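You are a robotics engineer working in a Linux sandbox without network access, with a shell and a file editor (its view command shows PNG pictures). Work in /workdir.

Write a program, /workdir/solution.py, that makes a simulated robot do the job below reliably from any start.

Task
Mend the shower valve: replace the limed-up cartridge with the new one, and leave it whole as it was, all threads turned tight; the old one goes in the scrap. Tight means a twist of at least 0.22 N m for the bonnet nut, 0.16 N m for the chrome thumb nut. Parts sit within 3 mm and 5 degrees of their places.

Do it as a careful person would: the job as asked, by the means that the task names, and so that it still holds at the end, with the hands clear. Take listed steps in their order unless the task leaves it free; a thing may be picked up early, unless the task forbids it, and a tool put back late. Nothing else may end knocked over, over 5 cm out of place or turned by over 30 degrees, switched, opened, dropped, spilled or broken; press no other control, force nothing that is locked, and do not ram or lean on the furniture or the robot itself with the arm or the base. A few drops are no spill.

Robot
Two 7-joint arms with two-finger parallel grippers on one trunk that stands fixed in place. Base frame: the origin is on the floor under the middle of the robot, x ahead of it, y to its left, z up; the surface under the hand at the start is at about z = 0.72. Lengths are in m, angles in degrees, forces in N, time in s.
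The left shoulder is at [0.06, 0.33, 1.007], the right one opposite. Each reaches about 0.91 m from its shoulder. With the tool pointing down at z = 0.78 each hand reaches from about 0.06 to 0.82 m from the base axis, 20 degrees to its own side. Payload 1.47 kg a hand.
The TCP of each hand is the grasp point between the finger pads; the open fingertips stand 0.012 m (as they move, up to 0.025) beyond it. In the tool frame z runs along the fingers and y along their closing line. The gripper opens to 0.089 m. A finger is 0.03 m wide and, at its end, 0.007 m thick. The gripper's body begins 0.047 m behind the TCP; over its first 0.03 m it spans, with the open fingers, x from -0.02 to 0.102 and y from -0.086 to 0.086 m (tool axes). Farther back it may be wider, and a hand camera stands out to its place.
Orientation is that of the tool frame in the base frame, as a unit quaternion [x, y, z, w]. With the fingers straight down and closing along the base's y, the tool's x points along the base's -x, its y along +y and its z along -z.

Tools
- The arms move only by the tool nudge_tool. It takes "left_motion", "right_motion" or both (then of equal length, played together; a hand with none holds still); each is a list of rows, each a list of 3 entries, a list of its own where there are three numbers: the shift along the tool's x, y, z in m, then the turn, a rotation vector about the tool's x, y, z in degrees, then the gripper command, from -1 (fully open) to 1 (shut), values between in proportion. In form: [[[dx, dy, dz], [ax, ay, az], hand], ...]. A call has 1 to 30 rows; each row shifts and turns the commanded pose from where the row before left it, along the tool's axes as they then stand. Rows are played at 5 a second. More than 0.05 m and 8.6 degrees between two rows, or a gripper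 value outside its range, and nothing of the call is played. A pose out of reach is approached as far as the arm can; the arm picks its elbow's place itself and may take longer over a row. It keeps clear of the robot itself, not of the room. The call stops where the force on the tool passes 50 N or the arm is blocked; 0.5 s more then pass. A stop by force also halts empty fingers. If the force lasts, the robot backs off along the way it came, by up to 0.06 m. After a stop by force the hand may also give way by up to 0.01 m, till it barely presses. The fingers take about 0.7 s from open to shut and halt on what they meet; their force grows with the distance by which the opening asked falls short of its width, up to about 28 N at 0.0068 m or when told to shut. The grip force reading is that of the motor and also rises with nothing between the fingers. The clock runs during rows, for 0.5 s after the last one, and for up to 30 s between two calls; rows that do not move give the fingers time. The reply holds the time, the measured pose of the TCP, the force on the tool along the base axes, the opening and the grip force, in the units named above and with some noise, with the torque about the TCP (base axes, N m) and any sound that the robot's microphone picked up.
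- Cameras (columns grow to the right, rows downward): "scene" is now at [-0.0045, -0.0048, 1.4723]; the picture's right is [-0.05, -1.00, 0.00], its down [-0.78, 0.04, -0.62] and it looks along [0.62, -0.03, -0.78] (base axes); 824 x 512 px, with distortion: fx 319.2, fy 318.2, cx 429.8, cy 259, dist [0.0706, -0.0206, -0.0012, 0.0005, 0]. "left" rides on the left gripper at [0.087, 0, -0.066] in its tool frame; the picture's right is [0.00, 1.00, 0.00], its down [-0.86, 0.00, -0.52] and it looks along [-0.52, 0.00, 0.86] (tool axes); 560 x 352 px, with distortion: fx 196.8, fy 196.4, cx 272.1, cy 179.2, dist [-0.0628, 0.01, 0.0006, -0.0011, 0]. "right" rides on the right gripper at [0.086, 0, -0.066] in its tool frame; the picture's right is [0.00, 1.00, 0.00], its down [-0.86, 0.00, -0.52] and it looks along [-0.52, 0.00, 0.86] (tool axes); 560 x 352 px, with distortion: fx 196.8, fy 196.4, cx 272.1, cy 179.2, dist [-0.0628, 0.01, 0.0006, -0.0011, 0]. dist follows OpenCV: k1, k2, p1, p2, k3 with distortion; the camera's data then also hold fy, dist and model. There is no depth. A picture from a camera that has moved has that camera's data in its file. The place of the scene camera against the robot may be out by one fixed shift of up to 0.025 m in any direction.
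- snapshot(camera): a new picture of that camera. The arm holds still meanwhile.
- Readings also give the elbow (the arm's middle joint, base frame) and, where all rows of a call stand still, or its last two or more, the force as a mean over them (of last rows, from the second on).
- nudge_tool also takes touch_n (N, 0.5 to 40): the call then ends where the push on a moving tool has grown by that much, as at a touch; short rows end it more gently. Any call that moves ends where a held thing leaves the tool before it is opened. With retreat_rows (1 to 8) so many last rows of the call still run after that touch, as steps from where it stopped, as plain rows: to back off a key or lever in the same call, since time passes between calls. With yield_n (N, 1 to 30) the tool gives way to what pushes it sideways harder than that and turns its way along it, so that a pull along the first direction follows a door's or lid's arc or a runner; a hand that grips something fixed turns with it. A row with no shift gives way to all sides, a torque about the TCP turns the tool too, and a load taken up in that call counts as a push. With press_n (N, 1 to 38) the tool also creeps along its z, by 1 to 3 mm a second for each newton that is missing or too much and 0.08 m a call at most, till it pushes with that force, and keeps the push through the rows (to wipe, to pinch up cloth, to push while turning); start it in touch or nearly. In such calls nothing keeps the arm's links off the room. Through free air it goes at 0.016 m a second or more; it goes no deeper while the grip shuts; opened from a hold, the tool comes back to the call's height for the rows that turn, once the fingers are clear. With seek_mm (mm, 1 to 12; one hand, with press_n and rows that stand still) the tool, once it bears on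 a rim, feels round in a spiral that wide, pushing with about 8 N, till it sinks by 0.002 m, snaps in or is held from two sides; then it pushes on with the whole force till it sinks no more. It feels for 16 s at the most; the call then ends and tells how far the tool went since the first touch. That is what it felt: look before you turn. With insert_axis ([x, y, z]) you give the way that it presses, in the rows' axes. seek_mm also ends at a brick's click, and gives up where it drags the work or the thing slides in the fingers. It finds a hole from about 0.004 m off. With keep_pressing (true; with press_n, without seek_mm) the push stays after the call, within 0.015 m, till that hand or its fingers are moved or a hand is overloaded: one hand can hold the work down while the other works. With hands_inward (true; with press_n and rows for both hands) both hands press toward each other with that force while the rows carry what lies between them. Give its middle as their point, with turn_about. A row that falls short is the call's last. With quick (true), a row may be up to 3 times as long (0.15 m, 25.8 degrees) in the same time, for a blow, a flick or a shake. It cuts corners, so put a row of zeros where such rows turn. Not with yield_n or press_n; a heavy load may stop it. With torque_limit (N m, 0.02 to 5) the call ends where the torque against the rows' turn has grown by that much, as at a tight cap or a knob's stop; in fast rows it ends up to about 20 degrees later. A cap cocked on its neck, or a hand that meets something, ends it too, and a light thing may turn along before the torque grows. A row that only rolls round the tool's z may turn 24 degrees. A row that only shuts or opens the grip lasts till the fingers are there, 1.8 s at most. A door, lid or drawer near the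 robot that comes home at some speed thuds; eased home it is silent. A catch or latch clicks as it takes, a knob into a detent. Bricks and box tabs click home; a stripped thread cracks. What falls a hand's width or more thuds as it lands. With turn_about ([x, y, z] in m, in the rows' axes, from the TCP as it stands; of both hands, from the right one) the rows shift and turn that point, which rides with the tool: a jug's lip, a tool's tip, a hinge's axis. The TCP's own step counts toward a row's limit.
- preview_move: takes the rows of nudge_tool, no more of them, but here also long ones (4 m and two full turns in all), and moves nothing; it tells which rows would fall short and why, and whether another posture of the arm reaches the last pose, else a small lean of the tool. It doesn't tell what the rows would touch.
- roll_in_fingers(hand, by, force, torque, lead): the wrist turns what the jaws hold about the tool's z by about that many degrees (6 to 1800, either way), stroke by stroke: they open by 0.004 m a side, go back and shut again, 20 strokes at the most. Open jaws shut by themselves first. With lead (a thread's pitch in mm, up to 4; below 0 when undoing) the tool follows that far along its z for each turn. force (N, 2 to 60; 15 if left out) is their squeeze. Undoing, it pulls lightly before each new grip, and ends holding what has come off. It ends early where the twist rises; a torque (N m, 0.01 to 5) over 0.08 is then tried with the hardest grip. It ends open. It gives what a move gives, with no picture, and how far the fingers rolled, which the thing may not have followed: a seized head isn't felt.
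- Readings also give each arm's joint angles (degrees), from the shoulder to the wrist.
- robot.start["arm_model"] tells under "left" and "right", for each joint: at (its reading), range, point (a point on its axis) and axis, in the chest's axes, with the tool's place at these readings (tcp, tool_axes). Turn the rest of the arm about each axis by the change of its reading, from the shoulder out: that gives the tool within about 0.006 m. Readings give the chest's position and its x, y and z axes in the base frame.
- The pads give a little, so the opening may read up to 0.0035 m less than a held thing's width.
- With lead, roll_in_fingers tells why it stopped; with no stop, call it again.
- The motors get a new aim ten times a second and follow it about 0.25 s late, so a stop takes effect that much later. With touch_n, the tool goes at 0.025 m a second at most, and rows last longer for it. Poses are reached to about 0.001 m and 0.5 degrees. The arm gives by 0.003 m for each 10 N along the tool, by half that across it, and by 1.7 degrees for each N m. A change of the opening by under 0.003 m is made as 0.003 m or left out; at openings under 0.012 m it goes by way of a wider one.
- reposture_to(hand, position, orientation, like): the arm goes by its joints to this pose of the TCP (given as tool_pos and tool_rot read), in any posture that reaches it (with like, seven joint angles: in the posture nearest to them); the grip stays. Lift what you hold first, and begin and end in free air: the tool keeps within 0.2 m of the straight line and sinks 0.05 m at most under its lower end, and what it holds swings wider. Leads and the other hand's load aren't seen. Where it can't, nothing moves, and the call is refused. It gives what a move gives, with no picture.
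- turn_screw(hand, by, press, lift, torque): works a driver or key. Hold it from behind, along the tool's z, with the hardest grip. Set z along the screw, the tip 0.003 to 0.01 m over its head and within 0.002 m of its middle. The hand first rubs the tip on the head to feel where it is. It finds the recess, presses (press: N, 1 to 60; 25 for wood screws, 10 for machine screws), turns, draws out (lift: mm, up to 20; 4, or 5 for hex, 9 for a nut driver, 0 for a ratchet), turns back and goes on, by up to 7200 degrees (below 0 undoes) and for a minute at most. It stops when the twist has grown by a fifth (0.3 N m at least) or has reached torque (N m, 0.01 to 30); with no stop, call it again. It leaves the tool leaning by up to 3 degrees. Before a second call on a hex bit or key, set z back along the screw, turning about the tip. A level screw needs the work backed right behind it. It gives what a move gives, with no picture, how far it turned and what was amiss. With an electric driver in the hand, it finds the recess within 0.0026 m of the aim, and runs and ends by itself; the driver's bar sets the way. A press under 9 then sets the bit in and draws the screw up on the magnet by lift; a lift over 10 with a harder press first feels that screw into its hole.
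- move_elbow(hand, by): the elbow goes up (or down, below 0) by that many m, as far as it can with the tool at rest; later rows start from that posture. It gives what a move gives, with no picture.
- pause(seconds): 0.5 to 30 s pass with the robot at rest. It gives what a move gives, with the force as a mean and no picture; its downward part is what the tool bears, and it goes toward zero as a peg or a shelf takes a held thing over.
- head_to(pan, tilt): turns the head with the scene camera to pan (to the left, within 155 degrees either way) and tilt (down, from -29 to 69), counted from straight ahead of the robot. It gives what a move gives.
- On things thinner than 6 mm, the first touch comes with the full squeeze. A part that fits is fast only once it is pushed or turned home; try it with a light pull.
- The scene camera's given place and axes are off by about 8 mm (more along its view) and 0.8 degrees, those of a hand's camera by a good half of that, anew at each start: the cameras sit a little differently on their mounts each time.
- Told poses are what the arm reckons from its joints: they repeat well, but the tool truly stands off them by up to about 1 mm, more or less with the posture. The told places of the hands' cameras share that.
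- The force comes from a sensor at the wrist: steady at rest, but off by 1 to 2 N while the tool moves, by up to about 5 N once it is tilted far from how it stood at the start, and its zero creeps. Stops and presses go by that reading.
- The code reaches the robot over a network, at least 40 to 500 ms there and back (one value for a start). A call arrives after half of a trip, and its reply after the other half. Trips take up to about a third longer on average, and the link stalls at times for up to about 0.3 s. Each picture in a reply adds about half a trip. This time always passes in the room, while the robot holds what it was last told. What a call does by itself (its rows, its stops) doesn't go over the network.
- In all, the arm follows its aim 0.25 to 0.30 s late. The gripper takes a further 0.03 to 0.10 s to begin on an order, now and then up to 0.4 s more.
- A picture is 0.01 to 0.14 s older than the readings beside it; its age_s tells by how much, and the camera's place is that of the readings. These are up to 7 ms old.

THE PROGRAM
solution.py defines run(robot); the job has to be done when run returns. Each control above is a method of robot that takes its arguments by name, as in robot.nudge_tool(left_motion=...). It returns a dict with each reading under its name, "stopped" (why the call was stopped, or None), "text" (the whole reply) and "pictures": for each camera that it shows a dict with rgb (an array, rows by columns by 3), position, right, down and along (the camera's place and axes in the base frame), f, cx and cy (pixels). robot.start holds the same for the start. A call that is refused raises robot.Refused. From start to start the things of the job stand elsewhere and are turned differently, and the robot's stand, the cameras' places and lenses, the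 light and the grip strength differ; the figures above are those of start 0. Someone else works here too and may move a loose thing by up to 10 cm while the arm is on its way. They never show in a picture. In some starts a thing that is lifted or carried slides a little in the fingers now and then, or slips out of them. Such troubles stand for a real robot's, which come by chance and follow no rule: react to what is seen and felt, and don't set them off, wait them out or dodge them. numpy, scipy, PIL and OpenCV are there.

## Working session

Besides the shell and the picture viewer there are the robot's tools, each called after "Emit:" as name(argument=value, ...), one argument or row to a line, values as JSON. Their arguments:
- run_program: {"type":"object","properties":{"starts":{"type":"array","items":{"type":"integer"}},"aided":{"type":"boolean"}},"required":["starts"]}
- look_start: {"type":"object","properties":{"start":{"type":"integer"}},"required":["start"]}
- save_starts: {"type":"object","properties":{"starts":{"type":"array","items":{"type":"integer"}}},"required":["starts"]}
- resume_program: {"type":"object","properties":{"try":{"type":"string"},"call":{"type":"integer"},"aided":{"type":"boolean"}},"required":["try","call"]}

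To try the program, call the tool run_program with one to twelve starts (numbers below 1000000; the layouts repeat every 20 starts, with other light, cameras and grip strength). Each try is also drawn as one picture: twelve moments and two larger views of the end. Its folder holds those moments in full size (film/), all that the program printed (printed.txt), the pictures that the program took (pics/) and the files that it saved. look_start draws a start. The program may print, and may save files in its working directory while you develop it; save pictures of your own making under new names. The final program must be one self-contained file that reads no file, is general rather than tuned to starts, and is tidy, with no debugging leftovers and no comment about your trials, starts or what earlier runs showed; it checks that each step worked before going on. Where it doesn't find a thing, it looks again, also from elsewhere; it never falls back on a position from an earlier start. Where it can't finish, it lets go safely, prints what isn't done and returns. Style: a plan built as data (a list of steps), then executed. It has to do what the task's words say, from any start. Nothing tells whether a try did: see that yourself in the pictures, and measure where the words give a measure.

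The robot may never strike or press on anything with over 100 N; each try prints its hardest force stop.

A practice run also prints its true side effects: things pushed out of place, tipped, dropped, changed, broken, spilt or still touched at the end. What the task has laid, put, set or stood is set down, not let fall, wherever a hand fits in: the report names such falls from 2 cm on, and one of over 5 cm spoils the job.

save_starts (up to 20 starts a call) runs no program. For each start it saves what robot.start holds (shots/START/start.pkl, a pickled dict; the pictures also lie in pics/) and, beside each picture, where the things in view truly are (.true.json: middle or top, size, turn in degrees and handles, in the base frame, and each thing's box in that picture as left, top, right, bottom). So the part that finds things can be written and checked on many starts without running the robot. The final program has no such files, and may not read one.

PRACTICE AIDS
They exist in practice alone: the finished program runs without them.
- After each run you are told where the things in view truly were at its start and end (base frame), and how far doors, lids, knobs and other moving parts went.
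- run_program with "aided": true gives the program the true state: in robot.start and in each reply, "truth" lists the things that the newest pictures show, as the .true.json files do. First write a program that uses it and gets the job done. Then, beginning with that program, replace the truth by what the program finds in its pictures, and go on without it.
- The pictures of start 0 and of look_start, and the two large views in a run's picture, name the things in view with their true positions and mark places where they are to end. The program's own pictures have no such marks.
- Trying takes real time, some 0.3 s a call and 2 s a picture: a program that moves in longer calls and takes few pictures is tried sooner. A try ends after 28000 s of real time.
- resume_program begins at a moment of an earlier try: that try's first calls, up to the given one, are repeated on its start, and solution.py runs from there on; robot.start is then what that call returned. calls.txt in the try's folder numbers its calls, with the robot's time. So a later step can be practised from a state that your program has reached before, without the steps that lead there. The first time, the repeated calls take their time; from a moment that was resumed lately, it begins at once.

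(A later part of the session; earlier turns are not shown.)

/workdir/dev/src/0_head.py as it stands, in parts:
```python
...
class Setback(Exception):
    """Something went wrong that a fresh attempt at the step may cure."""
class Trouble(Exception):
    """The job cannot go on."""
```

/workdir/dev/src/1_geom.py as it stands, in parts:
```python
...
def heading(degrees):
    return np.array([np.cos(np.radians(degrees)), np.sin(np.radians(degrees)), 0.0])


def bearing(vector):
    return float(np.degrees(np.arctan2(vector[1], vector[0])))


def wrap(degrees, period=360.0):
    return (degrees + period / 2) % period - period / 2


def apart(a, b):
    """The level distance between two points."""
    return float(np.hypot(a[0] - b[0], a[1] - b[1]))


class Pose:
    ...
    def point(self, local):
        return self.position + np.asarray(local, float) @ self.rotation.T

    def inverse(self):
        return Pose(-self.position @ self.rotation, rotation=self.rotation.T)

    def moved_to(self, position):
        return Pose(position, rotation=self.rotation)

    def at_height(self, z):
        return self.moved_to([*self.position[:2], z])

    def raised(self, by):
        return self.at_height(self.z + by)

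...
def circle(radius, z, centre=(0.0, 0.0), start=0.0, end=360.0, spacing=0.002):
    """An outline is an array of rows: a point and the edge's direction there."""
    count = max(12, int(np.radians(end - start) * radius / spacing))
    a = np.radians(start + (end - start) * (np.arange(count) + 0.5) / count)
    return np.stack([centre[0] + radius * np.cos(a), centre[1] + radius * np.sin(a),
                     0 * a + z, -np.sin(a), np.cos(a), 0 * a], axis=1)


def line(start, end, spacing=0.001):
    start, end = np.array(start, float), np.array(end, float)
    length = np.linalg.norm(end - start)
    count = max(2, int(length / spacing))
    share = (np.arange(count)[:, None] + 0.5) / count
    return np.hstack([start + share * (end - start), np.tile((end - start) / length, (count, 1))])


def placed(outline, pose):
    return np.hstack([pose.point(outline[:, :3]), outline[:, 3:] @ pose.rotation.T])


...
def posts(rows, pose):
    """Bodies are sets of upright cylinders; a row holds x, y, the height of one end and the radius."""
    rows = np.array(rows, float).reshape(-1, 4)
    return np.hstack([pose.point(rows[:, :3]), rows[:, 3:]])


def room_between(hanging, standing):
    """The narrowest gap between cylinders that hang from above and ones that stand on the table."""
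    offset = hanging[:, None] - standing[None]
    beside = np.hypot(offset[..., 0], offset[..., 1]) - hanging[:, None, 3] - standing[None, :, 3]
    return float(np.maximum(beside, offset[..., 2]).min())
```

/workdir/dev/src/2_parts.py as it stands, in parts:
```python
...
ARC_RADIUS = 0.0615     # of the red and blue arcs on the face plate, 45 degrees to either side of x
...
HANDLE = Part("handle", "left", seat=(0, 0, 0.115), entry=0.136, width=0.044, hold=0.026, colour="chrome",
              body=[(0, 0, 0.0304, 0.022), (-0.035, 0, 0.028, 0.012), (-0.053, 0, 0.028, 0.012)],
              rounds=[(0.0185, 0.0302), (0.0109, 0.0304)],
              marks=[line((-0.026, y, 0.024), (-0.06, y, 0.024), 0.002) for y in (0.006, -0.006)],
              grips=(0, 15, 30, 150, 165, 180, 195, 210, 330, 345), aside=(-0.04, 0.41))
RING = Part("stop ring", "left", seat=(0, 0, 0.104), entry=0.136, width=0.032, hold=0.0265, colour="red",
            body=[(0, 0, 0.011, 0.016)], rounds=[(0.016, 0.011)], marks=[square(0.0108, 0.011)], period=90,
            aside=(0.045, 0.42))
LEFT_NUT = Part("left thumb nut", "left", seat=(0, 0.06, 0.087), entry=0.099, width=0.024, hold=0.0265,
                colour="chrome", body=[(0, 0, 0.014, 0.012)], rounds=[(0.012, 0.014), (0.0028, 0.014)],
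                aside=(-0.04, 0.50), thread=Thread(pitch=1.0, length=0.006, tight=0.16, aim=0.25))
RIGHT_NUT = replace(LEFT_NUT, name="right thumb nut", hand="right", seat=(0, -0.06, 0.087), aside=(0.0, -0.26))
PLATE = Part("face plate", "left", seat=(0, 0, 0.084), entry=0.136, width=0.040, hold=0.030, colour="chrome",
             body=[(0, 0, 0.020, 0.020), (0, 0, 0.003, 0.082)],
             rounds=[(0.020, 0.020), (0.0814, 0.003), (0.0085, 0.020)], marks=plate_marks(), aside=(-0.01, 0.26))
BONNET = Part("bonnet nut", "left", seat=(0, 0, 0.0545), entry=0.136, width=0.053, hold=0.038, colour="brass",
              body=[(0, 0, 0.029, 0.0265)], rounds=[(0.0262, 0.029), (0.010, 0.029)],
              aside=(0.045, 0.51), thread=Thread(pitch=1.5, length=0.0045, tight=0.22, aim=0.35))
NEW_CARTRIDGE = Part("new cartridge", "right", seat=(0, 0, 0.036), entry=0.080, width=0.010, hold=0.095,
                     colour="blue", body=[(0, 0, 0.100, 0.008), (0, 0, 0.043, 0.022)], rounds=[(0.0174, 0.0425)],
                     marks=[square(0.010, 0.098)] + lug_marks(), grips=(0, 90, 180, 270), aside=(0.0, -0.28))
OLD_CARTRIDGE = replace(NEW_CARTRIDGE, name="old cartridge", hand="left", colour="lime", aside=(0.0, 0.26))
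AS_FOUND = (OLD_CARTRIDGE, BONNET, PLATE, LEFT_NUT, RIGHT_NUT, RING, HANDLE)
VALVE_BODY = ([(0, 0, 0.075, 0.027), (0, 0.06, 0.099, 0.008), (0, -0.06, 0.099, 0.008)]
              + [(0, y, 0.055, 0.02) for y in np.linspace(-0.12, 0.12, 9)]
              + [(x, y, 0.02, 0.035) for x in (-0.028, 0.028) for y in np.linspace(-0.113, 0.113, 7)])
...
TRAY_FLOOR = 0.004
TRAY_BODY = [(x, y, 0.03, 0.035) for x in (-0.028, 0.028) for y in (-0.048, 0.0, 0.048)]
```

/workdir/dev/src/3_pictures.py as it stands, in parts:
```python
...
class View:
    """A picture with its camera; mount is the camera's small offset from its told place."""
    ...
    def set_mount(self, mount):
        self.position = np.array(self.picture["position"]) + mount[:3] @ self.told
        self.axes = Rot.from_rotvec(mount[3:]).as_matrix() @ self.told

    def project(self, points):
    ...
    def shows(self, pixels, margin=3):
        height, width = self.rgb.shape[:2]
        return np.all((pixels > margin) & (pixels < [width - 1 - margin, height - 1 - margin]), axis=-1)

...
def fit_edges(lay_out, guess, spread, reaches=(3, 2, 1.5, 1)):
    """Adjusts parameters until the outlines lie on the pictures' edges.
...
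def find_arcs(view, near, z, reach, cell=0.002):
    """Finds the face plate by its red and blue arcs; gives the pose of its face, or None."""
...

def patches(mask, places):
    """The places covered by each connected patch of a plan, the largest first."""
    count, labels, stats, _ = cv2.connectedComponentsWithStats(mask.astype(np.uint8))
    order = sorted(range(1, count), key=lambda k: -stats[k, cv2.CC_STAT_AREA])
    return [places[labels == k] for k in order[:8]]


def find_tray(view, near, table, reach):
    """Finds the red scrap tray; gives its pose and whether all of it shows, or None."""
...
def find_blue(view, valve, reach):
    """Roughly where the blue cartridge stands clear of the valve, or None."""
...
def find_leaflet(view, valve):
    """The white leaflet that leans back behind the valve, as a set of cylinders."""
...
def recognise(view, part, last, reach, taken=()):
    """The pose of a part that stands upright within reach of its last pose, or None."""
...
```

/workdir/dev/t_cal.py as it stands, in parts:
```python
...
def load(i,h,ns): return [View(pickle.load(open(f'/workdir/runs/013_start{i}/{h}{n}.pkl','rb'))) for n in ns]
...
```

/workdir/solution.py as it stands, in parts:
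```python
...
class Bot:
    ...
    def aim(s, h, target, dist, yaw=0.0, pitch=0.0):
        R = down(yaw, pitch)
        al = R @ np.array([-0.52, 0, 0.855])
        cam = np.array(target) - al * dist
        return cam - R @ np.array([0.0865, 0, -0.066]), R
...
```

View /workdir/pics/a.png

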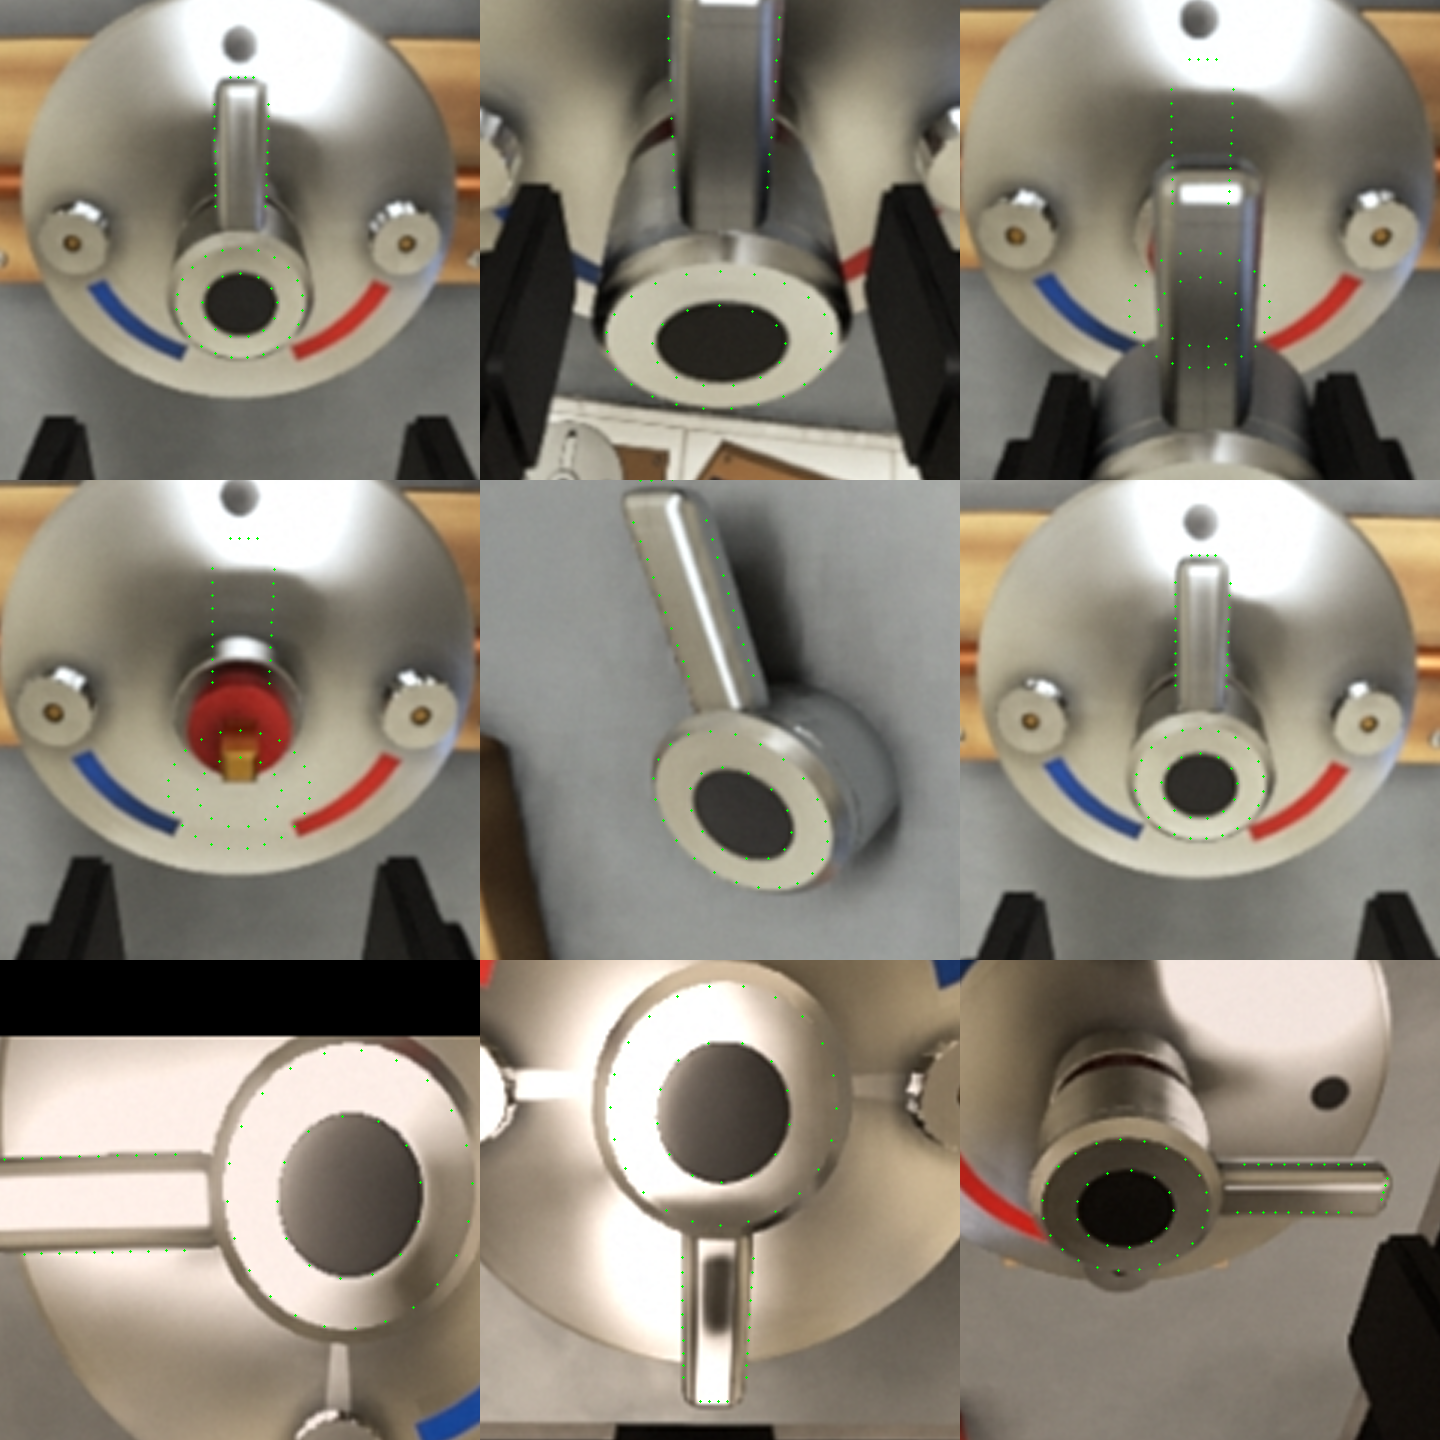

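```bash
cd /workdir/dev/src
python3 - <<'E'
s=open('2_parts.py').read()
s=s.replace('''marks=[line((-0.026, y, 0.024), (-0.06, y, 0.024), 0.002) for y in (0.006, -0.006)],''','''marks=[line((-0.026, y, 0.022), (-0.058, y, 0.022), 0.002) for y in (0.007, -0.007)]
              + [line((-0.062, -0.004, 0.022), (-0.062, 0.004, 0.022))],''')
open('2_parts.py','w').write(s)
E
cat > 4_arm.py <<'E'

# ---------------------------------------------------------------- an arm

TOOL_AXES = np.diag([-1.0, 1.0, -1.0])      # of the tool's frame in the hand's, and the other way round
CAMERA_OFFSET = 0.087                       # of the camera from the TCP, seen from above
FULL_OPENING = 0.089
WRIST_SWING = 130.0                         # how far the hand may turn either way from its middle yaw


def fingertips(gap):
    """How far the fingertips stand beyond the TCP."""
    return float(np.interp(gap, [0, 0.012, 0.024, 0.035, 0.055, 0.07, 0.089],
                           [0.024, 0.0248, 0.0249, 0.0243, 0.0218, 0.0183, 0.012]))


def hand_body(gap):
    rows = [(0, 0, 0.045, 0.04), (-0.075, 0, 0.045, 0.04)]
    for side in (1, -1):
        rows += [(0, side * (gap / 2 + 0.002), -fingertips(gap), 0.016), (0, side * (gap / 2 + 0.02), 0.01, 0.022),
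                 (0, side * 0.06, 0.045, 0.03), (-0.055, side * 0.04, 0.045, 0.048)]
    return np.array(rows)


def path(start, end, turn, step):
    """Poses from start to end, turning so far about the vertical, close enough to be rows."""
    tip = Rot.from_matrix(start.turned(turn).rotation.T @ end.rotation).as_rotvec()
    shift = end.position - start.position
    count = int(max(np.linalg.norm(shift) / step, (abs(turn) + np.degrees(np.linalg.norm(tip))) / 8.0) + 0.999) or 1
    return [Pose(start.position + share * shift,
                 rotation=start.turned(share * turn).rotation @ Rot.from_rotvec(share * tip).as_matrix())
            for share in np.linspace(0, 1, count + 1)]


class Arm:
    def __init__(self, robot, name):
        self.robot, self.name = robot, name
        self.side = 1 if name == "left" else -1
        self.shoulder = np.array([0.06, 0.33 * self.side, 1.007])
        self.mount = np.zeros(6)        # of its camera, see View
        self.valve = None               # as this arm reckons it
        self.load = None                # the part it holds
        self.held = None                # that part's pose in the hand's frame
        self.opening = FULL_OPENING
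        self.reply = robot.start
        self.aim = self.pose

    def reading(self, what):
        return self.reply[f"{self.name}_{what}"]

    @property
    def pose(self):
        return Pose(self.reading("tool_pos"), rotation=Rot.from_quat(self.reading("tool_rot")).as_matrix() @ TOOL_AXES)

    @property
    def gap(self):
        return self.reading("finger_gap")

    def look(self):
        return View(self.robot.snapshot(camera=self.name)["pictures"][self.name], self.mount)

    def off_middle(self, pose):
        """How far a pose's yaw lies from the one at which the wrist's last joint is about centred."""
        return wrap(pose.yaw - 180 * self.side - 0.8 * bearing(pose.position - self.shoulder))

    def wound(self):
        """The same for the present pose, counting past half a turn."""
        joint = self.side * self.reading("joint angles")[6]
        return joint + wrap(self.off_middle(self.aim) - joint)

    def turn_to(self, start, wound, end):
        """The turn from one yaw to another that keeps the wrist within its range."""
        rough = self.off_middle(end) - wound
        return rough + wrap(end.yaw - start.yaw - rough)

    def overreach(self, pose):
        """How far a pose lies beyond the arm's reach, seen from above."""
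        wrist = pose.point([0, 0, 0.247])
        span = np.sqrt(max(0.64 ** 2 - (wrist[2] - self.shoulder[2]) ** 2, 0.0)) + 0.076
        return apart(wrist, self.shoulder) - span

    def drawn_in(self, pose):
        inward = -heading(bearing(pose.position - self.shoulder))
        return pose.moved_to(pose.position + inward * max(self.overreach(pose) + 0.01, 0.0))

    def body(self, pose, gap=None):
        """The hand at a pose and what it holds, as hanging cylinders."""
        rows = posts(hand_body(self.gap if gap is None else gap), pose)
        if self.load:
            rows = np.vstack([rows, posts([(x, y, 0, r) for x, y, _, r in self.load.body], pose @ self.held)])
        return rows

    def play(self, steps, **options):
        """Plays (shift, turn) steps, given in the hand's frame; tells whether all were played."""
        command = 1 - 2 * self.opening / FULL_OPENING
        rows = [[(TOOL_AXES @ shift).tolist(), (TOOL_AXES @ turn).tolist(), command] for shift, turn in steps]
        for first in range(0, len(rows), 30):
            self.reply = self.robot.nudge_tool(**{f"{self.name}_motion": rows[first:first + 30]}, **options)
            if self.reply["stopped"] or "out of reach" in self.reply["text"] or "press_n" in options:
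                self.aim = self.pose
                return False
        return True

    def follow(self, poses, **options):
        self.aim = poses[-1]
        steps = [a.inverse() @ b for a, b in zip(poses, poses[1:])]
        return self.play([(s.position, Rot.from_matrix(s.rotation).as_rotvec(degrees=True)) for s in steps], **options)

    def move(self, pose, step=0.02, **options):
        """Goes straight to a pose, turning the short way; tells whether it got there."""
        return self.follow(path(self.aim, pose, wrap(pose.yaw - self.aim.yaw), step), **options)

    def rest(self, rows=1, **options):
        self.play([(np.zeros(3), np.zeros(3))] * rows, **options)

    def settle(self, pose):
        """Goes to a nearby pose and corrects what the readings say is left."""
        self.move(pose)
        for allowed in (0.0004, 0.0005, 0.0007):
            shift = self.pose.position - pose.position
            turn = Rot.from_matrix(self.pose.rotation @ pose.rotation.T).as_rotvec()
            crooked = np.degrees(np.linalg.norm(turn)) > 0.45
            if np.linalg.norm(shift) < allowed and not crooked:
                break
            self.aim = Pose(pose.position + 0.7 * shift,
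                            rotation=Rot.from_rotvec(0.7 * crooked * turn).as_matrix() @ pose.rotation)
            self.move(pose)

    def feel(self, z, force=3.0, step=0.0015):
        """Goes straight up or down to a height; tells whether it met something on the way."""
        return not self.move(self.aim.at_height(z), step, touch_n=force)

    def jaws(self, opening):
        self.opening = min(opening, FULL_OPENING)
        self.rest()

    def roll(self, **options):
        """Rolls what lies between the jaws; gives how far, and why it stopped."""
        self.reply = self.robot.roll_in_fingers(hand=self.name, **options)
        self.aim = self.pose
        self.opening = 0.0 if self.reading("gripper_force") > 5 else self.gap
        rolled = re.search(r"fingers rolled: (-?[\d.]+)", self.reply["text"])
        why = re.search(r"stopped: (.*)", self.reply["text"])
        return abs(float(rolled.group(1))) if rolled else 0.0, why.group(1) if why else ""

E
cat > 5_job.py <<'E'

# ---------------------------------------------------------------- the work

class Bench:
    """The two arms, and what is known of where things are."""

    def __init__(self, robot):
        self.robot = robot
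        self.arms = {name: Arm(robot, name) for name in ("left", "right")}
        self.working = None             # the arm that is over the table
        self.valve = None
        self.tray = None
        self.leaflet = np.zeros((0, 4))
        self.fitted = set(AS_FOUND)     # the parts on the valve
        self.loose = {}                 # the poses of the parts that stand about

    # ------------------------------------------------------------ getting about

    def seat(self, part):
        return (self.arms[part.hand].valve or self.valve) @ Pose(part.seat)

    def obstacles(self, but=None):
        rows = [self.leaflet, posts(VALVE_BODY, self.valve)]
        rows += [posts(TRAY_BODY, self.tray)] if self.tray else []
        rows += [posts(part.body, self.seat(part)) for part in self.fitted if part is not but]
        rows += [posts(part.body, pose) for part, pose in self.loose.items() if part is not but]
        return np.vstack(rows)

    def awkwardness(self, arm, pose, gap=None, but=None):
        """Zero for a hand pose that is well within reach and clear of things, else more."""
        room = room_between(arm.body(pose, gap), self.obstacles(but))
        return (max(0.02 - room, 0) * 100 + max(arm.overreach(pose), 0) * 200
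                + max(abs(arm.off_middle(pose)) - WRIST_SWING, 0) / 10)

    def travel(self, arm, goal):
        """Goes up, across and down to a pose, by the shortest route that is clear of things."""
        start, wound, standing = arm.aim, arm.wound(), self.obstacles()
        turn = arm.turn_to(start, wound, goal)
        lowest = self.valve.z + 0.05 + start.z - arm.body(start)[:, 2].min()
        routes = []
        for z in max(start.z, goal.z, lowest) + np.arange(0, 0.2, 0.01):
            first, last = arm.drawn_in(start.at_height(z)), arm.drawn_in(goal.at_height(z))
            for corner in (first.position / 2 + last.position / 2, (first.position[0], last.position[1], z),
                           (last.position[0], first.position[1], z)):
                middle = arm.drawn_in(first.turned(turn / 2).moved_to(corner))
                across = path(first, middle, turn / 2, 0.035) + path(middle, last, turn / 2, 0.035)[1:]
                room = min(room_between(arm.body(pose), standing) for pose in across)
                length = apart(first.position, middle.position) + apart(middle.position, last.position)
                routes.append((100 * max(0.02 - room, 0) + 2 * z + length, across))
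            if min(cost for cost, _ in routes) < 2 * z + apart(first.position, last.position) + 0.02:
                break
        across = min(routes, key=lambda route: route[0])[1]
        poses = path(start, across[0], 0, 0.02)[:-1] + across + path(across[-1], goal, 0, 0.02)[1:]
        arrived = arm.follow(poses)
        self.check_hold(arm)
        if not arrived and np.linalg.norm(arm.pose.position - goal.position) > 0.02:
            raise Setback(f"the {arm.name} arm was stopped on its way")

    def withdraw(self, arm):
        """Takes a hand up and to its own side, out of the other's way and the head camera's."""
        pose = Pose([0.33, 0.42 * arm.side, 1.05], 120 * arm.side)
        if self.valve:
            self.travel(arm, pose)
        else:
            arm.follow(path(arm.aim, pose, arm.turn_to(arm.aim, arm.wound(), pose), 0.035))

    def use(self, hand):
        arm = self.arms[hand]
        if self.working not in (None, arm):
            self.withdraw(self.working)
        self.working = arm
        return arm

    # ------------------------------------------------------------ looking

    def survey(self):
        """Finds the valve, the tray, the leaflet and the new cartridge with the head camera."""
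        for arm in self.arms.values():
            self.withdraw(arm)
        for pan, tilt in ((0, 52), (0, 40), (0, 64), (25, 52), (-25, 52)):
            self.robot.head_to(pan=pan, tilt=tilt)
            view = View(self.robot.snapshot(camera="scene")["pictures"]["scene"])
            face = find_arcs(view, (0.5, 0.0), TABLE_HEIGHT + PLATE.seat[2], 0.4, 0.003)
            if face:
                break
        else:
            raise Trouble("the valve was not found")
        self.valve = face.at_height(TABLE_HEIGHT)
        self.leaflet = find_leaflet(view, self.valve)
        tray = find_tray(view, self.valve.position, self.valve.z, 0.7)
        self.tray = tray and tray[0]
        cartridge = find_blue(view, self.valve, 0.7)
        if cartridge:
            self.loose[NEW_CARTRIDGE] = cartridge

    def correct_survey(self, valve):
        """Moves all that the head camera saw by as much as it had the valve wrong."""
        shift = valve.position - self.valve.position
        self.valve = valve
        self.leaflet = self.leaflet + [*shift, 0]
        self.tray = self.tray and self.tray.moved_to(self.tray.position + shift)
        self.loose = {part: pose.moved_to(pose.position + shift) for part, pose in self.loose.items()}

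    def gauge(self, hand):
        """Measures the valve's pose, and the camera's mounting, as one arm reckons them."""
        arm = self.use(hand)
        views = []
        for yaw, offset, height in ((90, 0.04, 0.30), (60, 0.087, 0.23), (90, 0, 0.19), (180, 0.07, 0.19),
                                    (270, 0, 0.19)):
            yaw *= arm.side
            self.travel(arm, Pose(self.valve.position + offset * heading(yaw) + (0, 0, height), yaw))
            view = arm.look()
            face = find_arcs(view, self.valve.position, self.valve.z + PLATE.seat[2], 0.03 if views else 0.1)
            if face and not views and not any(other.valve for other in self.arms.values()):
                self.correct_survey(face.at_height(self.valve.z))
            views.append((view, face))
        valve, arm.mount = fit_valve(views, self.valve, 0.004)

        arm.jaws(0.0)
        above = HANDLE.seat[2] + HANDLE.height + fingertips(0.0)
        self.travel(arm, Pose(valve.point([0, 0, above + 0.02]), 180 * arm.side))
        if not arm.feel(valve.z + above - 0.02, force=2.5, step=0.001):
            raise Setback("the handle was not felt where the pictures show it")
        valve = valve.at_height(arm.pose.z - above)
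        arm.move(arm.aim.raised(0.02))
        arm.valve, arm.mount = fit_valve(views, valve, 0.0002)
        self.correct_survey(arm.valve)

    def viewpoint(self, arm, spot, radius, height, yaw):
        """A hand pose, with about that yaw, from which the camera looks down on a spot."""
        options = []
        for turn in (0, 30, -30, 60, -60, 90, -90, 135, -135, 180):
            for extra in (0.0, 0.03, 0.06, 0.1):
                offset = (CAMERA_OFFSET - 0.5 * radius) * heading(yaw + turn)
                pose = arm.drawn_in(Pose(spot + offset + (0, 0, height + extra), yaw + turn))
                missed = apart(pose.position, spot + offset)
                options.append((self.awkwardness(arm, pose) + abs(turn) / 300 + 5 * extra + 30 * missed, pose))
        return min(options, key=lambda option: option[0])[1]

    def look_for(self, arm, part, guess, reach, extra=0.0, turn=0.0):
        height = max(0.09, part.height + 0.04, 2.2 * part.radius) + extra
        guess = guess.at_height(arm.valve.z)
        yaw = self.best_grip(arm, part, guess).yaw + turn
        self.travel(arm, self.viewpoint(arm, guess.position, part.radius, height, yaw))
        taken = [(pose.position, 0.8 * other.body[0][3]) for other, pose in self.loose.items() if other is not part]
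        return recognise(arm.look(), part, guess, reach, taken + [(self.valve.position, 0.08)])

    def locate(self, arm, part):
        """Finds a loose part: where it was last seen, then around there, then all over that side."""
        last = self.loose.get(part) or self.valve @ Pose([*part.aside, 0])
        searches = [(last, 0.14, 0.0, 0), (last, 0.18, 0.05, 100), (last, 0.18, 0.05, -100)]
        searches += [(self.valve @ Pose([x, y * arm.side, 0]), 0.15, 0.08, 0)
                     for y in (0.2, 0.35, 0.5, 0.0) for x in (-0.08, 0.1, 0.25)]
        for guess, reach, extra, turn in searches:
            pose = self.look_for(arm, part, guess, reach, extra, turn)
            for _ in range(3):
                if pose is None:
                    break
                askew = abs(wrap(pose.yaw - guess.yaw)) if part is HANDLE else 0
                self.loose[part] = pose
                if apart(pose.position, guess.position) < 0.012 and askew < 10 and not extra:
                    return pose
                guess, extra = pose, 0.0
                pose = self.look_for(arm, part, guess, 0.14)
        self.loose.pop(part, None)
        raise Trouble(f"the {part.name} was not found standing on the table")

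    # ------------------------------------------------------------ holding

    def best_grip(self, arm, part, pose):
        """The hand pose for gripping a part that suits both its place and its seat."""
        def cost(grip):
            places = [pose] if part.thread else [pose, self.seat(part)]
            return sum(self.awkwardness(arm, place @ grip, part.width + 0.016, part) * weight
                       + abs(arm.off_middle(place @ grip) + 60 * arm.side) / 1000
                       for place, weight in zip(places, (1.0, 0.3)))

        return pose @ min((Pose([0, 0, part.hold], yaw) for yaw in part.grips), key=cost)

    def grip(self, arm, part, pose):
        hand = self.best_grip(arm, part, pose)
        arm.jaws(part.width + 0.016)
        above = part.height - part.hold + fingertips(arm.gap)
        self.travel(arm, hand.raised(above + 0.025))
        arm.settle(hand.raised(above + 0.006))
        if arm.feel(hand.z + 0.001, force=4.0, step=0.004):
            raise Setback(f"the fingers met something on their way down to the {part.name}")
        arm.settle(hand)
        arm.jaws(0.0)
        if abs(arm.gap - part.width) > 0.003:
            raise Setback(f"the fingers did not close on the {part.name}")
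        self.note_hold(arm, part, pose)

    def note_hold(self, arm, part, pose):
        """Notes a part's pose in the jaws, which have centred it between them."""
        held = arm.pose.inverse() @ pose
        yaw = 90 * round(held.yaw / 90) if part.width < 0.02 else held.yaw
        arm.load, arm.held = part, Pose([held.position[0], 0, held.position[2]], yaw)
        self.loose.pop(part, None)

    def check_hold(self, arm):
        part = arm.load
        if part and arm.gap < part.width - 0.004:
            self.loose[part] = (arm.pose @ arm.held).at_height(arm.valve.z)
            arm.load = None
            raise Setback(f"the {part.name} slipped out of the fingers")

    def seen_in_hand(self, arm):
        """Where the held part's outline lies in the hand camera's picture, and how much of it shows."""
        view, hand, outline = arm.look(), arm.pose, arm.load.outline

        def at(p):
            return placed(outline, hand @ Pose(p[:3], rotation=Rot.from_euler("yz", p[3:], True).as_matrix()) @ arm.held)

        fit, seen = fit_edges(lambda p: [(view, at(p))], np.zeros(5), (0.002, 0.001, 0.002, 3.0, 1.0))
        return view.project(at(fit)[:, :3]), seen

    def release(self, arm):
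        """Opens the jaws and rises till the fingers are clear of the part."""
        part, arm.load = arm.load, None
        arm.jaws(part.width + 0.014)
        arm.move(arm.aim.raised(part.height - part.hold + fingertips(arm.gap) + 0.01), 0.01)

    def set_down(self, arm, pose):
        """Stands the held part on a level surface; gives its pose there."""
        part, hand = arm.load, pose @ arm.held.inverse()
        self.travel(arm, hand.raised(0.045))
        blocked = arm.feel(hand.z + 0.016, force=4.0, step=0.005)
        touched = blocked or arm.feel(hand.z - 0.012, force=2.0, step=0.001)
        self.check_hold(arm)
        if blocked or not touched:
            raise Setback(f"the {part.name} did not come to stand where it should")
        self.loose[part] = (arm.pose @ arm.held).at_height(pose.z)
        self.release(arm)

    def put_aside(self, arm):
        """Stands the held part on a free spot of the table."""
        part, standing, options = arm.load, self.obstacles(), []
        for x in np.arange(-0.1, 0.13, 0.02):
            for y in np.arange(0.18, 0.56, 0.02) * arm.side:
                pose = arm.valve @ Pose([x, y, 0])
                feet = posts([(a, b, 0, r) for a, b, _, r in part.body], pose)
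                near_edge = max(-0.11 - (x - part.radius), 0)
                cost = 100 * (max(0.035 - room_between(feet, standing), 0) + near_edge) + 3 * apart((x, y), part.aside)
                options.append((cost, pose))
        options = [(cost + self.awkwardness(arm, pose.turned(turn) @ arm.held.inverse()) + abs(turn) / 1000,
                    pose.turned(turn))
                   for cost, pose in sorted(options, key=lambda option: option[0])[:20] for turn in range(-180, 180, 30)]
        self.set_down(arm, min(options, key=lambda option: option[0])[1])

    # ------------------------------------------------------------ threads and seats

    def unscrew(self, arm, part):
        thread, turned = part.thread, 0.0
        hand = self.seat(part).raised(part.hold)
        while turned < 3 * 360 * thread.length / (thread.pitch / 1000):
            rolled, why = arm.roll(by=-1800, force=30, lead=-thread.pitch)
            turned += max(rolled, 90)
            if "come off" in why and abs(arm.gap - part.width) < 0.003:
                arm.jaws(0.0)
                self.note_hold(arm, part, Pose(self.seat(part).raised(thread.length).position, arm.pose.yaw))
                return
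            arm.jaws(part.width + 0.012)
            risen = min(turned / 360 * thread.pitch / 1000, thread.length)
            arm.settle(Pose(hand.raised(risen).position, arm.aim.yaw))
        raise Setback(f"the {part.name} did not come off its thread")

    def screw_down(self, arm, part):
        thread, turned = part.thread, 0.0
        hand = self.seat(part).raised(part.hold)
        arm.load = None
        self.fitted.add(part)
        while True:
            rolled, why = arm.roll(by=1800, force=30, lead=thread.pitch, torque=thread.tight + 0.05)
            turned += max(rolled, 90)
            arm.jaws(part.width + 0.012)
            left = 0.0 if "twist" in why else max(thread.length - turned / 360 * thread.pitch / 1000, 0)
            arm.settle(Pose(hand.raised(left).position, arm.aim.yaw))
            if "twist" in why:
                return
            if turned > 2 * 360 * thread.length / (thread.pitch / 1000):
                raise Setback(f"the {part.name} did not catch on its thread")

    def tighten(self, arm, part):
        """Turns a nut slowly, in a deep and full grip, till the wrist feels the twist aimed for."""
        hand = self.seat(part).raised(part.hold)
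        for _ in range(4):
            arm.move(Pose(hand.position, arm.aim.yaw - np.clip(arm.wound(), -170, 170) / 2))
            arm.settle(Pose(hand.position, arm.aim.yaw))
            arm.jaws(0.0)
            reached = not arm.play([(np.zeros(3), np.array([0, 0, -1.0]))] * 30, torque_limit=part.thread.aim)
            arm.aim = arm.pose
            arm.jaws(part.width + 0.012)
            if reached:
                return
        raise Setback(f"the {part.name} did not come tight")

    def insert(self, arm, part):
        """Lowers the held part onto its seat or its thread, feeling for the way if it catches."""
        seat = self.seat(part).raised(part.thread.length if part.thread else 0.0)
        hand = seat @ arm.held.inverse()
        if part.thread:
            hand = seat.turned(arm.aim.yaw - hand.yaw) @ arm.held.inverse()
        entry = hand.raised(self.valve.z + part.entry - seat.z + 0.004)
        for turn in (0, 3, -3):
            arm.settle(entry.turned(turn))
            arm.feel(hand.z - 0.004, force=4.0, step=0.0015)
            self.check_hold(arm)
            if arm.pose.z > hand.z + 0.002:
                arm.rest(5, press_n=8, seek_mm=3)
                self.check_hold(arm)
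                if arm.pose.z > hand.z + 0.002:
                    arm.feel(hand.z - 0.004, force=6.0, step=0.0015)
            if arm.pose.z < hand.z + 0.002:
                return
            arm.feel(entry.z, force=15.0, step=0.003)
        raise Setback(f"the {part.name} would not go onto its seat")

    def standing_proud(self, arm, part):
        """Presses lightly on a fitted part's top; gives how far above its place that is."""
        gap = 0.55 * part.width if part.width > 0.02 else 0.0
        top = Pose(self.seat(part).raised(part.height + fingertips(gap)).position, arm.aim.yaw)
        arm.move(arm.aim.at_height(top.z + 0.018), 0.01)
        arm.jaws(gap)
        arm.move(top.raised(0.018))
        arm.feel(top.z - 0.006, force=4.0, step=0.0015)
        proud = arm.pose.z - top.z
        arm.move(top.raised(0.02), 0.01)
        return proud

    # ------------------------------------------------------------ the steps

    def lift_off(self, arm, part):
        self.grip(arm, part, self.seat(part))
        if part.thread:
            arm.load = None
            self.unscrew(arm, part)
        clear = arm.aim.z + self.valve.z + part.entry + 0.01 - (arm.pose @ arm.held).z
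        if arm.feel(clear, force=12.0 if part.thread else 35.0, step=0.005):
            raise Setback(f"the {part.name} did not come free")
        self.fitted.discard(part)
        self.check_hold(arm)

    def take_off(self, part):
        """Takes a part off the valve and stands it on the table."""
        arm = self.use(part.hand)
        if part in self.fitted:
            self.lift_off(arm, part)
        if arm.load:
            self.put_aside(arm)

    def scrap(self, part):
        """Takes a part off the valve and stands it in the tray."""
        arm = self.use(part.hand)
        if part in self.fitted:
            self.lift_off(arm, part)
        if not arm.load:
            raise Trouble(f"the {part.name} was lost")
        for _ in range(4):
            guess = self.tray or self.valve @ Pose([0.1, 0.35, 0])
            self.travel(arm, self.viewpoint(arm, guess.position, 0.08, 0.24, 240))
            found = find_tray(arm.look(), guess.position, arm.valve.z, 0.3)
            if found:
                self.tray, whole = found
                if whole:
                    break
        else:
            raise Setback("the scrap tray was not found")
        poses = [Pose(self.tray.position + (0, 0, TRAY_FLOOR), yaw) for yaw in range(0, 360, 30)]
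        self.set_down(arm, min(poses, key=lambda pose: self.awkwardness(arm, pose.raised(0.06) @ arm.held.inverse())
                               + abs(wrap(pose.yaw - arm.held.yaw - arm.aim.yaw)) / 1000))

    def fit(self, part):
        """Puts a part from the table onto the valve; a nut is turned tight."""
        arm = self.use(part.hand)
        if arm.load:
            self.put_aside(arm)
        if part in self.fitted:
            self.take_off(part)
        self.grip(arm, part, self.locate(arm, part))
        pixels, seen = self.seen_in_hand(arm)
        above = self.seat(part).at_height(self.valve.z + part.entry + 0.02)
        if part.thread:
            above = above.turned(arm.aim.yaw - arm.wound() - (above @ arm.held.inverse()).yaw)
        self.travel(arm, above @ arm.held.inverse())
        pixels_now, seen_now = self.seen_in_hand(arm)
        slid = np.sqrt(np.mean(np.sum((pixels_now - pixels) ** 2, axis=1)))
        note(f"slid {slid:.2f} seen {seen:.2f} {seen_now:.2f}")
        if slid > 1.2 or seen_now < 0.4 * seen:
            raise Setback(f"the {part.name} slid in the fingers")
        self.insert(arm, part)
        if part.thread:
            self.screw_down(arm, part)
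            self.tighten(arm, part)
        else:
            self.fitted.add(part)
            self.release(arm)
        proud = self.standing_proud(arm, part)
        note(f"proud {proud * 1000:.1f}")
        if abs(proud) > 0.002:
            raise Setback(f"the {part.name} is {proud * 1000:.0f} mm off its height")

    def clear_hands(self):
        if self.working:
            self.withdraw(self.working)
            self.working = None

    # ------------------------------------------------------------ when things go wrong

    def back_off(self):
        """After a setback: an empty hand opens if it is shut on something, and the hand rises."""
        arm = self.working
        if arm is None:
            return
        if not arm.load and arm.reading("gripper_force") > 5:
            arm.jaws(arm.gap + 0.014)
        arm.feel(arm.aim.z + 0.04, force=20.0, step=0.005)

    def give_up(self):
        """Stands what is held on the table and takes the hands clear."""
        arm = self.working
        for _ in range(2):
            try:
                if arm and arm.load:
                    self.put_aside(arm)
                self.clear_hands()
                return
            except (Setback, self.robot.Refused):
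                self.back_off()

E
python3 - <<'E'
s=open('3_pictures.py').read()
s=s.replace('''def patches(mask''','''def fit_valve(views, guess, height_spread):
    """The valve's pose and a camera's mounting, from (view, face plate's rough pose) pairs."""
    arcs = np.array([ARC_RADIUS * heading(45 * side) for side in (1, -1)])
    plate = np.vstack(PLATE.marks + [circle(0.0814, 0.003, spacing=0.006)])
    outline = np.vstack([placed(plate, Pose(PLATE.seat)), placed(circle(*HANDLE.rounds[1]), Pose(HANDLE.seat))])
    sightings = [(view, view.project(face.point(arcs))) for view, face in views if face]
    if len(sightings) < 3:
        raise Setback("the face plate's marks were not seen")
    start = np.array([*guess.position, guess.yaw, 0, 0, 0, 0, 0, 0])
    spread = np.array([0.03, 0.03, height_spread, 5.0] + [0.004] * 3 + [0.007] * 3)

    def valve_at(p):
        for view, _ in views:
            view.set_mount(p[4:])
        return Pose(p[:3], p[3])

    def misses(x):
        points = valve_at(start + spread * x).point(arcs + PLATE.seat)
        return np.concatenate([x] + [(view.project(points) - pixels).ravel() / 1.5 for view, pixels in sightings])

    def lay_out(p):
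        edges = placed(outline, valve_at(p))
        return [(view, edges) for view, _ in views]

    rough = start + spread * least_squares(misses, np.zeros(10), loss="soft_l1").x
    rough[2] = guess.z if height_spread < 0.001 else rough[2]
    fit, seen = fit_edges(lay_out, rough, spread, (4, 3, 2, 1.5, 1))
    if seen < 0.35:
        raise Setback("the face plate's edges were not clear")
    return valve_at(fit), fit[4:]


def patches(mask''')
open('3_pictures.py','w').write(s)
E
cat > 6_plan.py <<'E'

# ---------------------------------------------------------------- the plan

PLAN = [
    ("find the valve", Bench.survey),
    ("measure it with the right hand", Bench.gauge, "right"),
    ("measure it with the left hand", Bench.gauge, "left"),
    ("take off the handle", Bench.take_off, HANDLE),
    ("take off the stop ring", Bench.take_off, RING),
    ("undo the left thumb nut", Bench.take_off, LEFT_NUT),
    ("undo the right thumb nut", Bench.take_off, RIGHT_NUT),
    ("take off the face plate", Bench.take_off, PLATE),
    ("undo the bonnet nut", Bench.take_off, BONNET),
    ("put the old cartridge in the scrap", Bench.scrap, OLD_CARTRIDGE),
    ("fit the new cartridge", Bench.fit, NEW_CARTRIDGE),
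    ("screw on the bonnet nut", Bench.fit, BONNET),
    ("fit the face plate", Bench.fit, PLATE),
    ("screw on the right thumb nut", Bench.fit, RIGHT_NUT),
    ("screw on the left thumb nut", Bench.fit, LEFT_NUT),
    ("fit the stop ring", Bench.fit, RING),
    ("fit the handle", Bench.fit, HANDLE),
    ("take the hands clear", Bench.clear_hands),
]


def carry_out(bench, words, action, *arguments):
    for _ in range(ATTEMPTS):
        try:
            return action(bench, *arguments)
        except (Setback, bench.robot.Refused) as setback:
            print(f"{words}: {setback}")
            bench.back_off()
    raise Trouble(f"{ATTEMPTS} attempts failed")


def run(robot):
    bench = Bench(robot)
    for number, step in enumerate(PLAN):
        try:
            carry_out(bench, *step)
        except Trouble as trouble:
            bench.give_up()
            print(f"Stopped: {trouble}. Not done: {'; '.join(words for words, *_ in PLAN[number:])}.")
            return
    print("The valve is mended.")
E
cat > ../hook.py <<'E'


# ================================================================ development only
import pickle, time, traceback, sys as _sys
_log = open('trace.txt', 'w')
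def note(text):
    _log.write('      * %s\n' % text); _log.flush()

class Spy:
    def __init__(s, robot):
        s.r = robot; s.start = robot.start; s.Refused = robot.Refused; s.n = 0; s.last = robot.start; s.seen = {}; s.rel = None
    def __getattr__(s, name):
        def call(**k):
            s.n += 1
            who = [f.name for f in traceback.extract_stack()[:-1] if f.name not in ('play', 'follow', '<module>', 'run', '_run', 'carry_out', 'carry', 'rest', 'move', 'look')][-3:]
            try: r = getattr(s.r, name)(**k)
            except s.r.Refused as e:
                note('REFUSED %s %s' % (name, e)); raise
            if name == 'snapshot':
                d = dict(r['pictures'][k['camera']]); b = s.bench; arm = b.arms.get(k['camera'])
                d['rgb'] = cv2.imencode('.png', d['rgb'])[1]
                d.update(truth=r.get('truth'), who=who, step=s.step, readings={a: v for a, v in s.last.items() if a != 'pictures'})
                if arm: d.update(mount=arm.mount, table=arm.valve and arm.valve.z, held=arm.load and (arm.load.name, arm.held.position, arm.held.rotation))
                pickle.dump(d, open('p%03d.pkl' % s.n, 'wb'))
                _log.write('%d snap %s %s\n' % (s.n, k['camera'], '>'.join(who)))
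            else:
                s.last = r
                h = k.get('hand') or ('left' if 'left_motion' in k else 'right')
                R = Rot.from_quat(r[h + '_tool_rot']).as_matrix() @ TOOL_AXES
                e = Rot.from_matrix(R).as_euler('xyz', degrees=True)
                extra = [x for x in r['text'].split('\n') if not x.startswith(('left_', 'right_', 'chest', 'head pan', 'time_s')) and 'joints allow' not in x and x.strip()]
                extra = ' | '.join(extra).replace("; the commanded pose now lies on the row's line, as far along as the tool got", '').replace('the force on the tool changed by as much as was asked', 'touch')
                _log.write('%d t%.0f %s %s p %.4f %.4f %.4f e %.1f %.1f %.1f F %.1f %.1f %.1f Tz %.2f g %.4f %.0f j7 %.0f %s\n' % (
                    s.n, r['time_s'], h[0], '>'.join(who), *r[h + '_tool_pos'], *e, *r[h + '_wrist_force'], r[h + '_wrist_torque'][2], r[h + '_finger_gap'], r[h + '_gripper_force'], r[h + '_joint angles'][6], extra[:300]))
            for t in r.get('truth') or []:
                c = np.array(t.get('centre', t.get('top'))); key = t['name']
                old = s.seen.setdefault(key, [])
                if not any(np.abs(c - o[0]).max() < 0.0015 and abs(wrap(t['yaw'] - o[1])) < 3 and abs((t.get('tilt') or 0) - o[2]) < 2 for o in old):
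                    old.append((c, t['yaw'], t.get('tilt') or 0)); del old[:-(3 if 'thumb' in key else 1)]
                    if s.n > 1: _log.write('        T %s %.3f %.3f %.3f y%.0f t%s\n' % (key, *c, t['yaw'], t.get('tilt')))
            _log.flush()
            return r
        return call

_run, _carry_out, _init, _locate = run, carry_out, Bench.__init__, Bench.locate
def carry_out(bench, words, *a):
    bench.robot.step = words; _log.write('== %s\n' % words)
    if words == globals().get('STOP_AT'): raise SystemExit
    return _carry_out(bench, words, *a)
def _i(self, robot):
    _init(self, robot); robot.bench = self
Bench.__init__ = _i
def _l(self, arm, part):
    p = _locate(self, arm, part); note('located %s %.4f %.4f yaw %.1f' % (part.name, *p.position[:2], p.yaw)); return p
Bench.locate = _l
_print = print
def print(*a):
    note('PRINT ' + ' '.join(map(str, a))); _print(*a)
def run(robot):
    spy = Spy(robot); t = time.process_time()
    try: _run(spy)
    except SystemExit: pass
    except Exception: print(traceback.format_exc())
    for a in spy.bench.arms.values():
        if a.valve: note('valve %s %s %.2f mount %s' % (a.name, a.valve.position.round(4), a.valve.yaw, a.mount.round(4)))
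    note('cpu %.0f' % (time.process_time() - t))
E
cat > ../build.sh <<'E'
#!/bin/bash
# build.sh [dev [extra python line]]
cd /workdir/dev
cat src/[0-9]_*.py > ../solution.py
if [ "$1" = dev ]; then cat hook.py >> ../solution.py; echo "$2" >> ../solution.py; else sed -i '/^ *note(/d' ../solution.py; fi
python3 -m py_compile ../solution.py && rm -rf ../__pycache__ && wc -l ../solution.py
E
chmod +x ../build.sh; ../build.sh dev 'STOP_AT="undo the right thumb nut"'
```

```text
1168 ../solution.py
```

Emit:
run_program(
  starts=[0],
  aided=true,
)

```text
start 0: the program ran to its end; ended at 345 s after 97 calls; force stops 0; side effects: none; picture: runs/014_start0/film.png
truly, at the start (base frame, m): new cartridge middle [0.526, -0.301, 0.77], turned -111.0 degrees; face plate middle [0.525, -0.05, 0.814], turned -90.0 degrees; shower handle middle [0.505, -0.05, 0.85], turned -90.0 degrees; chrome thumb nut middle [0.525, 0.01, 0.814], turned -90.0 degrees; chrome thumb nut middle [0.525, -0.11, 0.814], turned -90.0 degrees; scrap top [0.685, 0.31, 0.724], turned -90.0 degrees
truly, at the end (base frame, m): new cartridge middle [0.526, -0.301, 0.77], turned -111.0 degrees; face plate middle [0.525, -0.05, 0.814], turned -90.0 degrees; stop ring middle [0.566, 0.39, 0.725], turned 0.0 degrees; shower handle middle [0.468, 0.361, 0.735], turned -60.0 degrees; chrome thumb nut middle [0.485, 0.451, 0.727], turned -60.0 degrees; chrome thumb nut middle [0.525, -0.11, 0.814], turned -90.0 degrees; limed-up cartridge middle [0.523, -0.05, 0.806], turned -90.0 degrees; scrap top [0.685, 0.31, 0.724], turned -90.0 degrees; scrap tray middle [0.685, 0.31, 0.735], turned -90.0 degrees
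```

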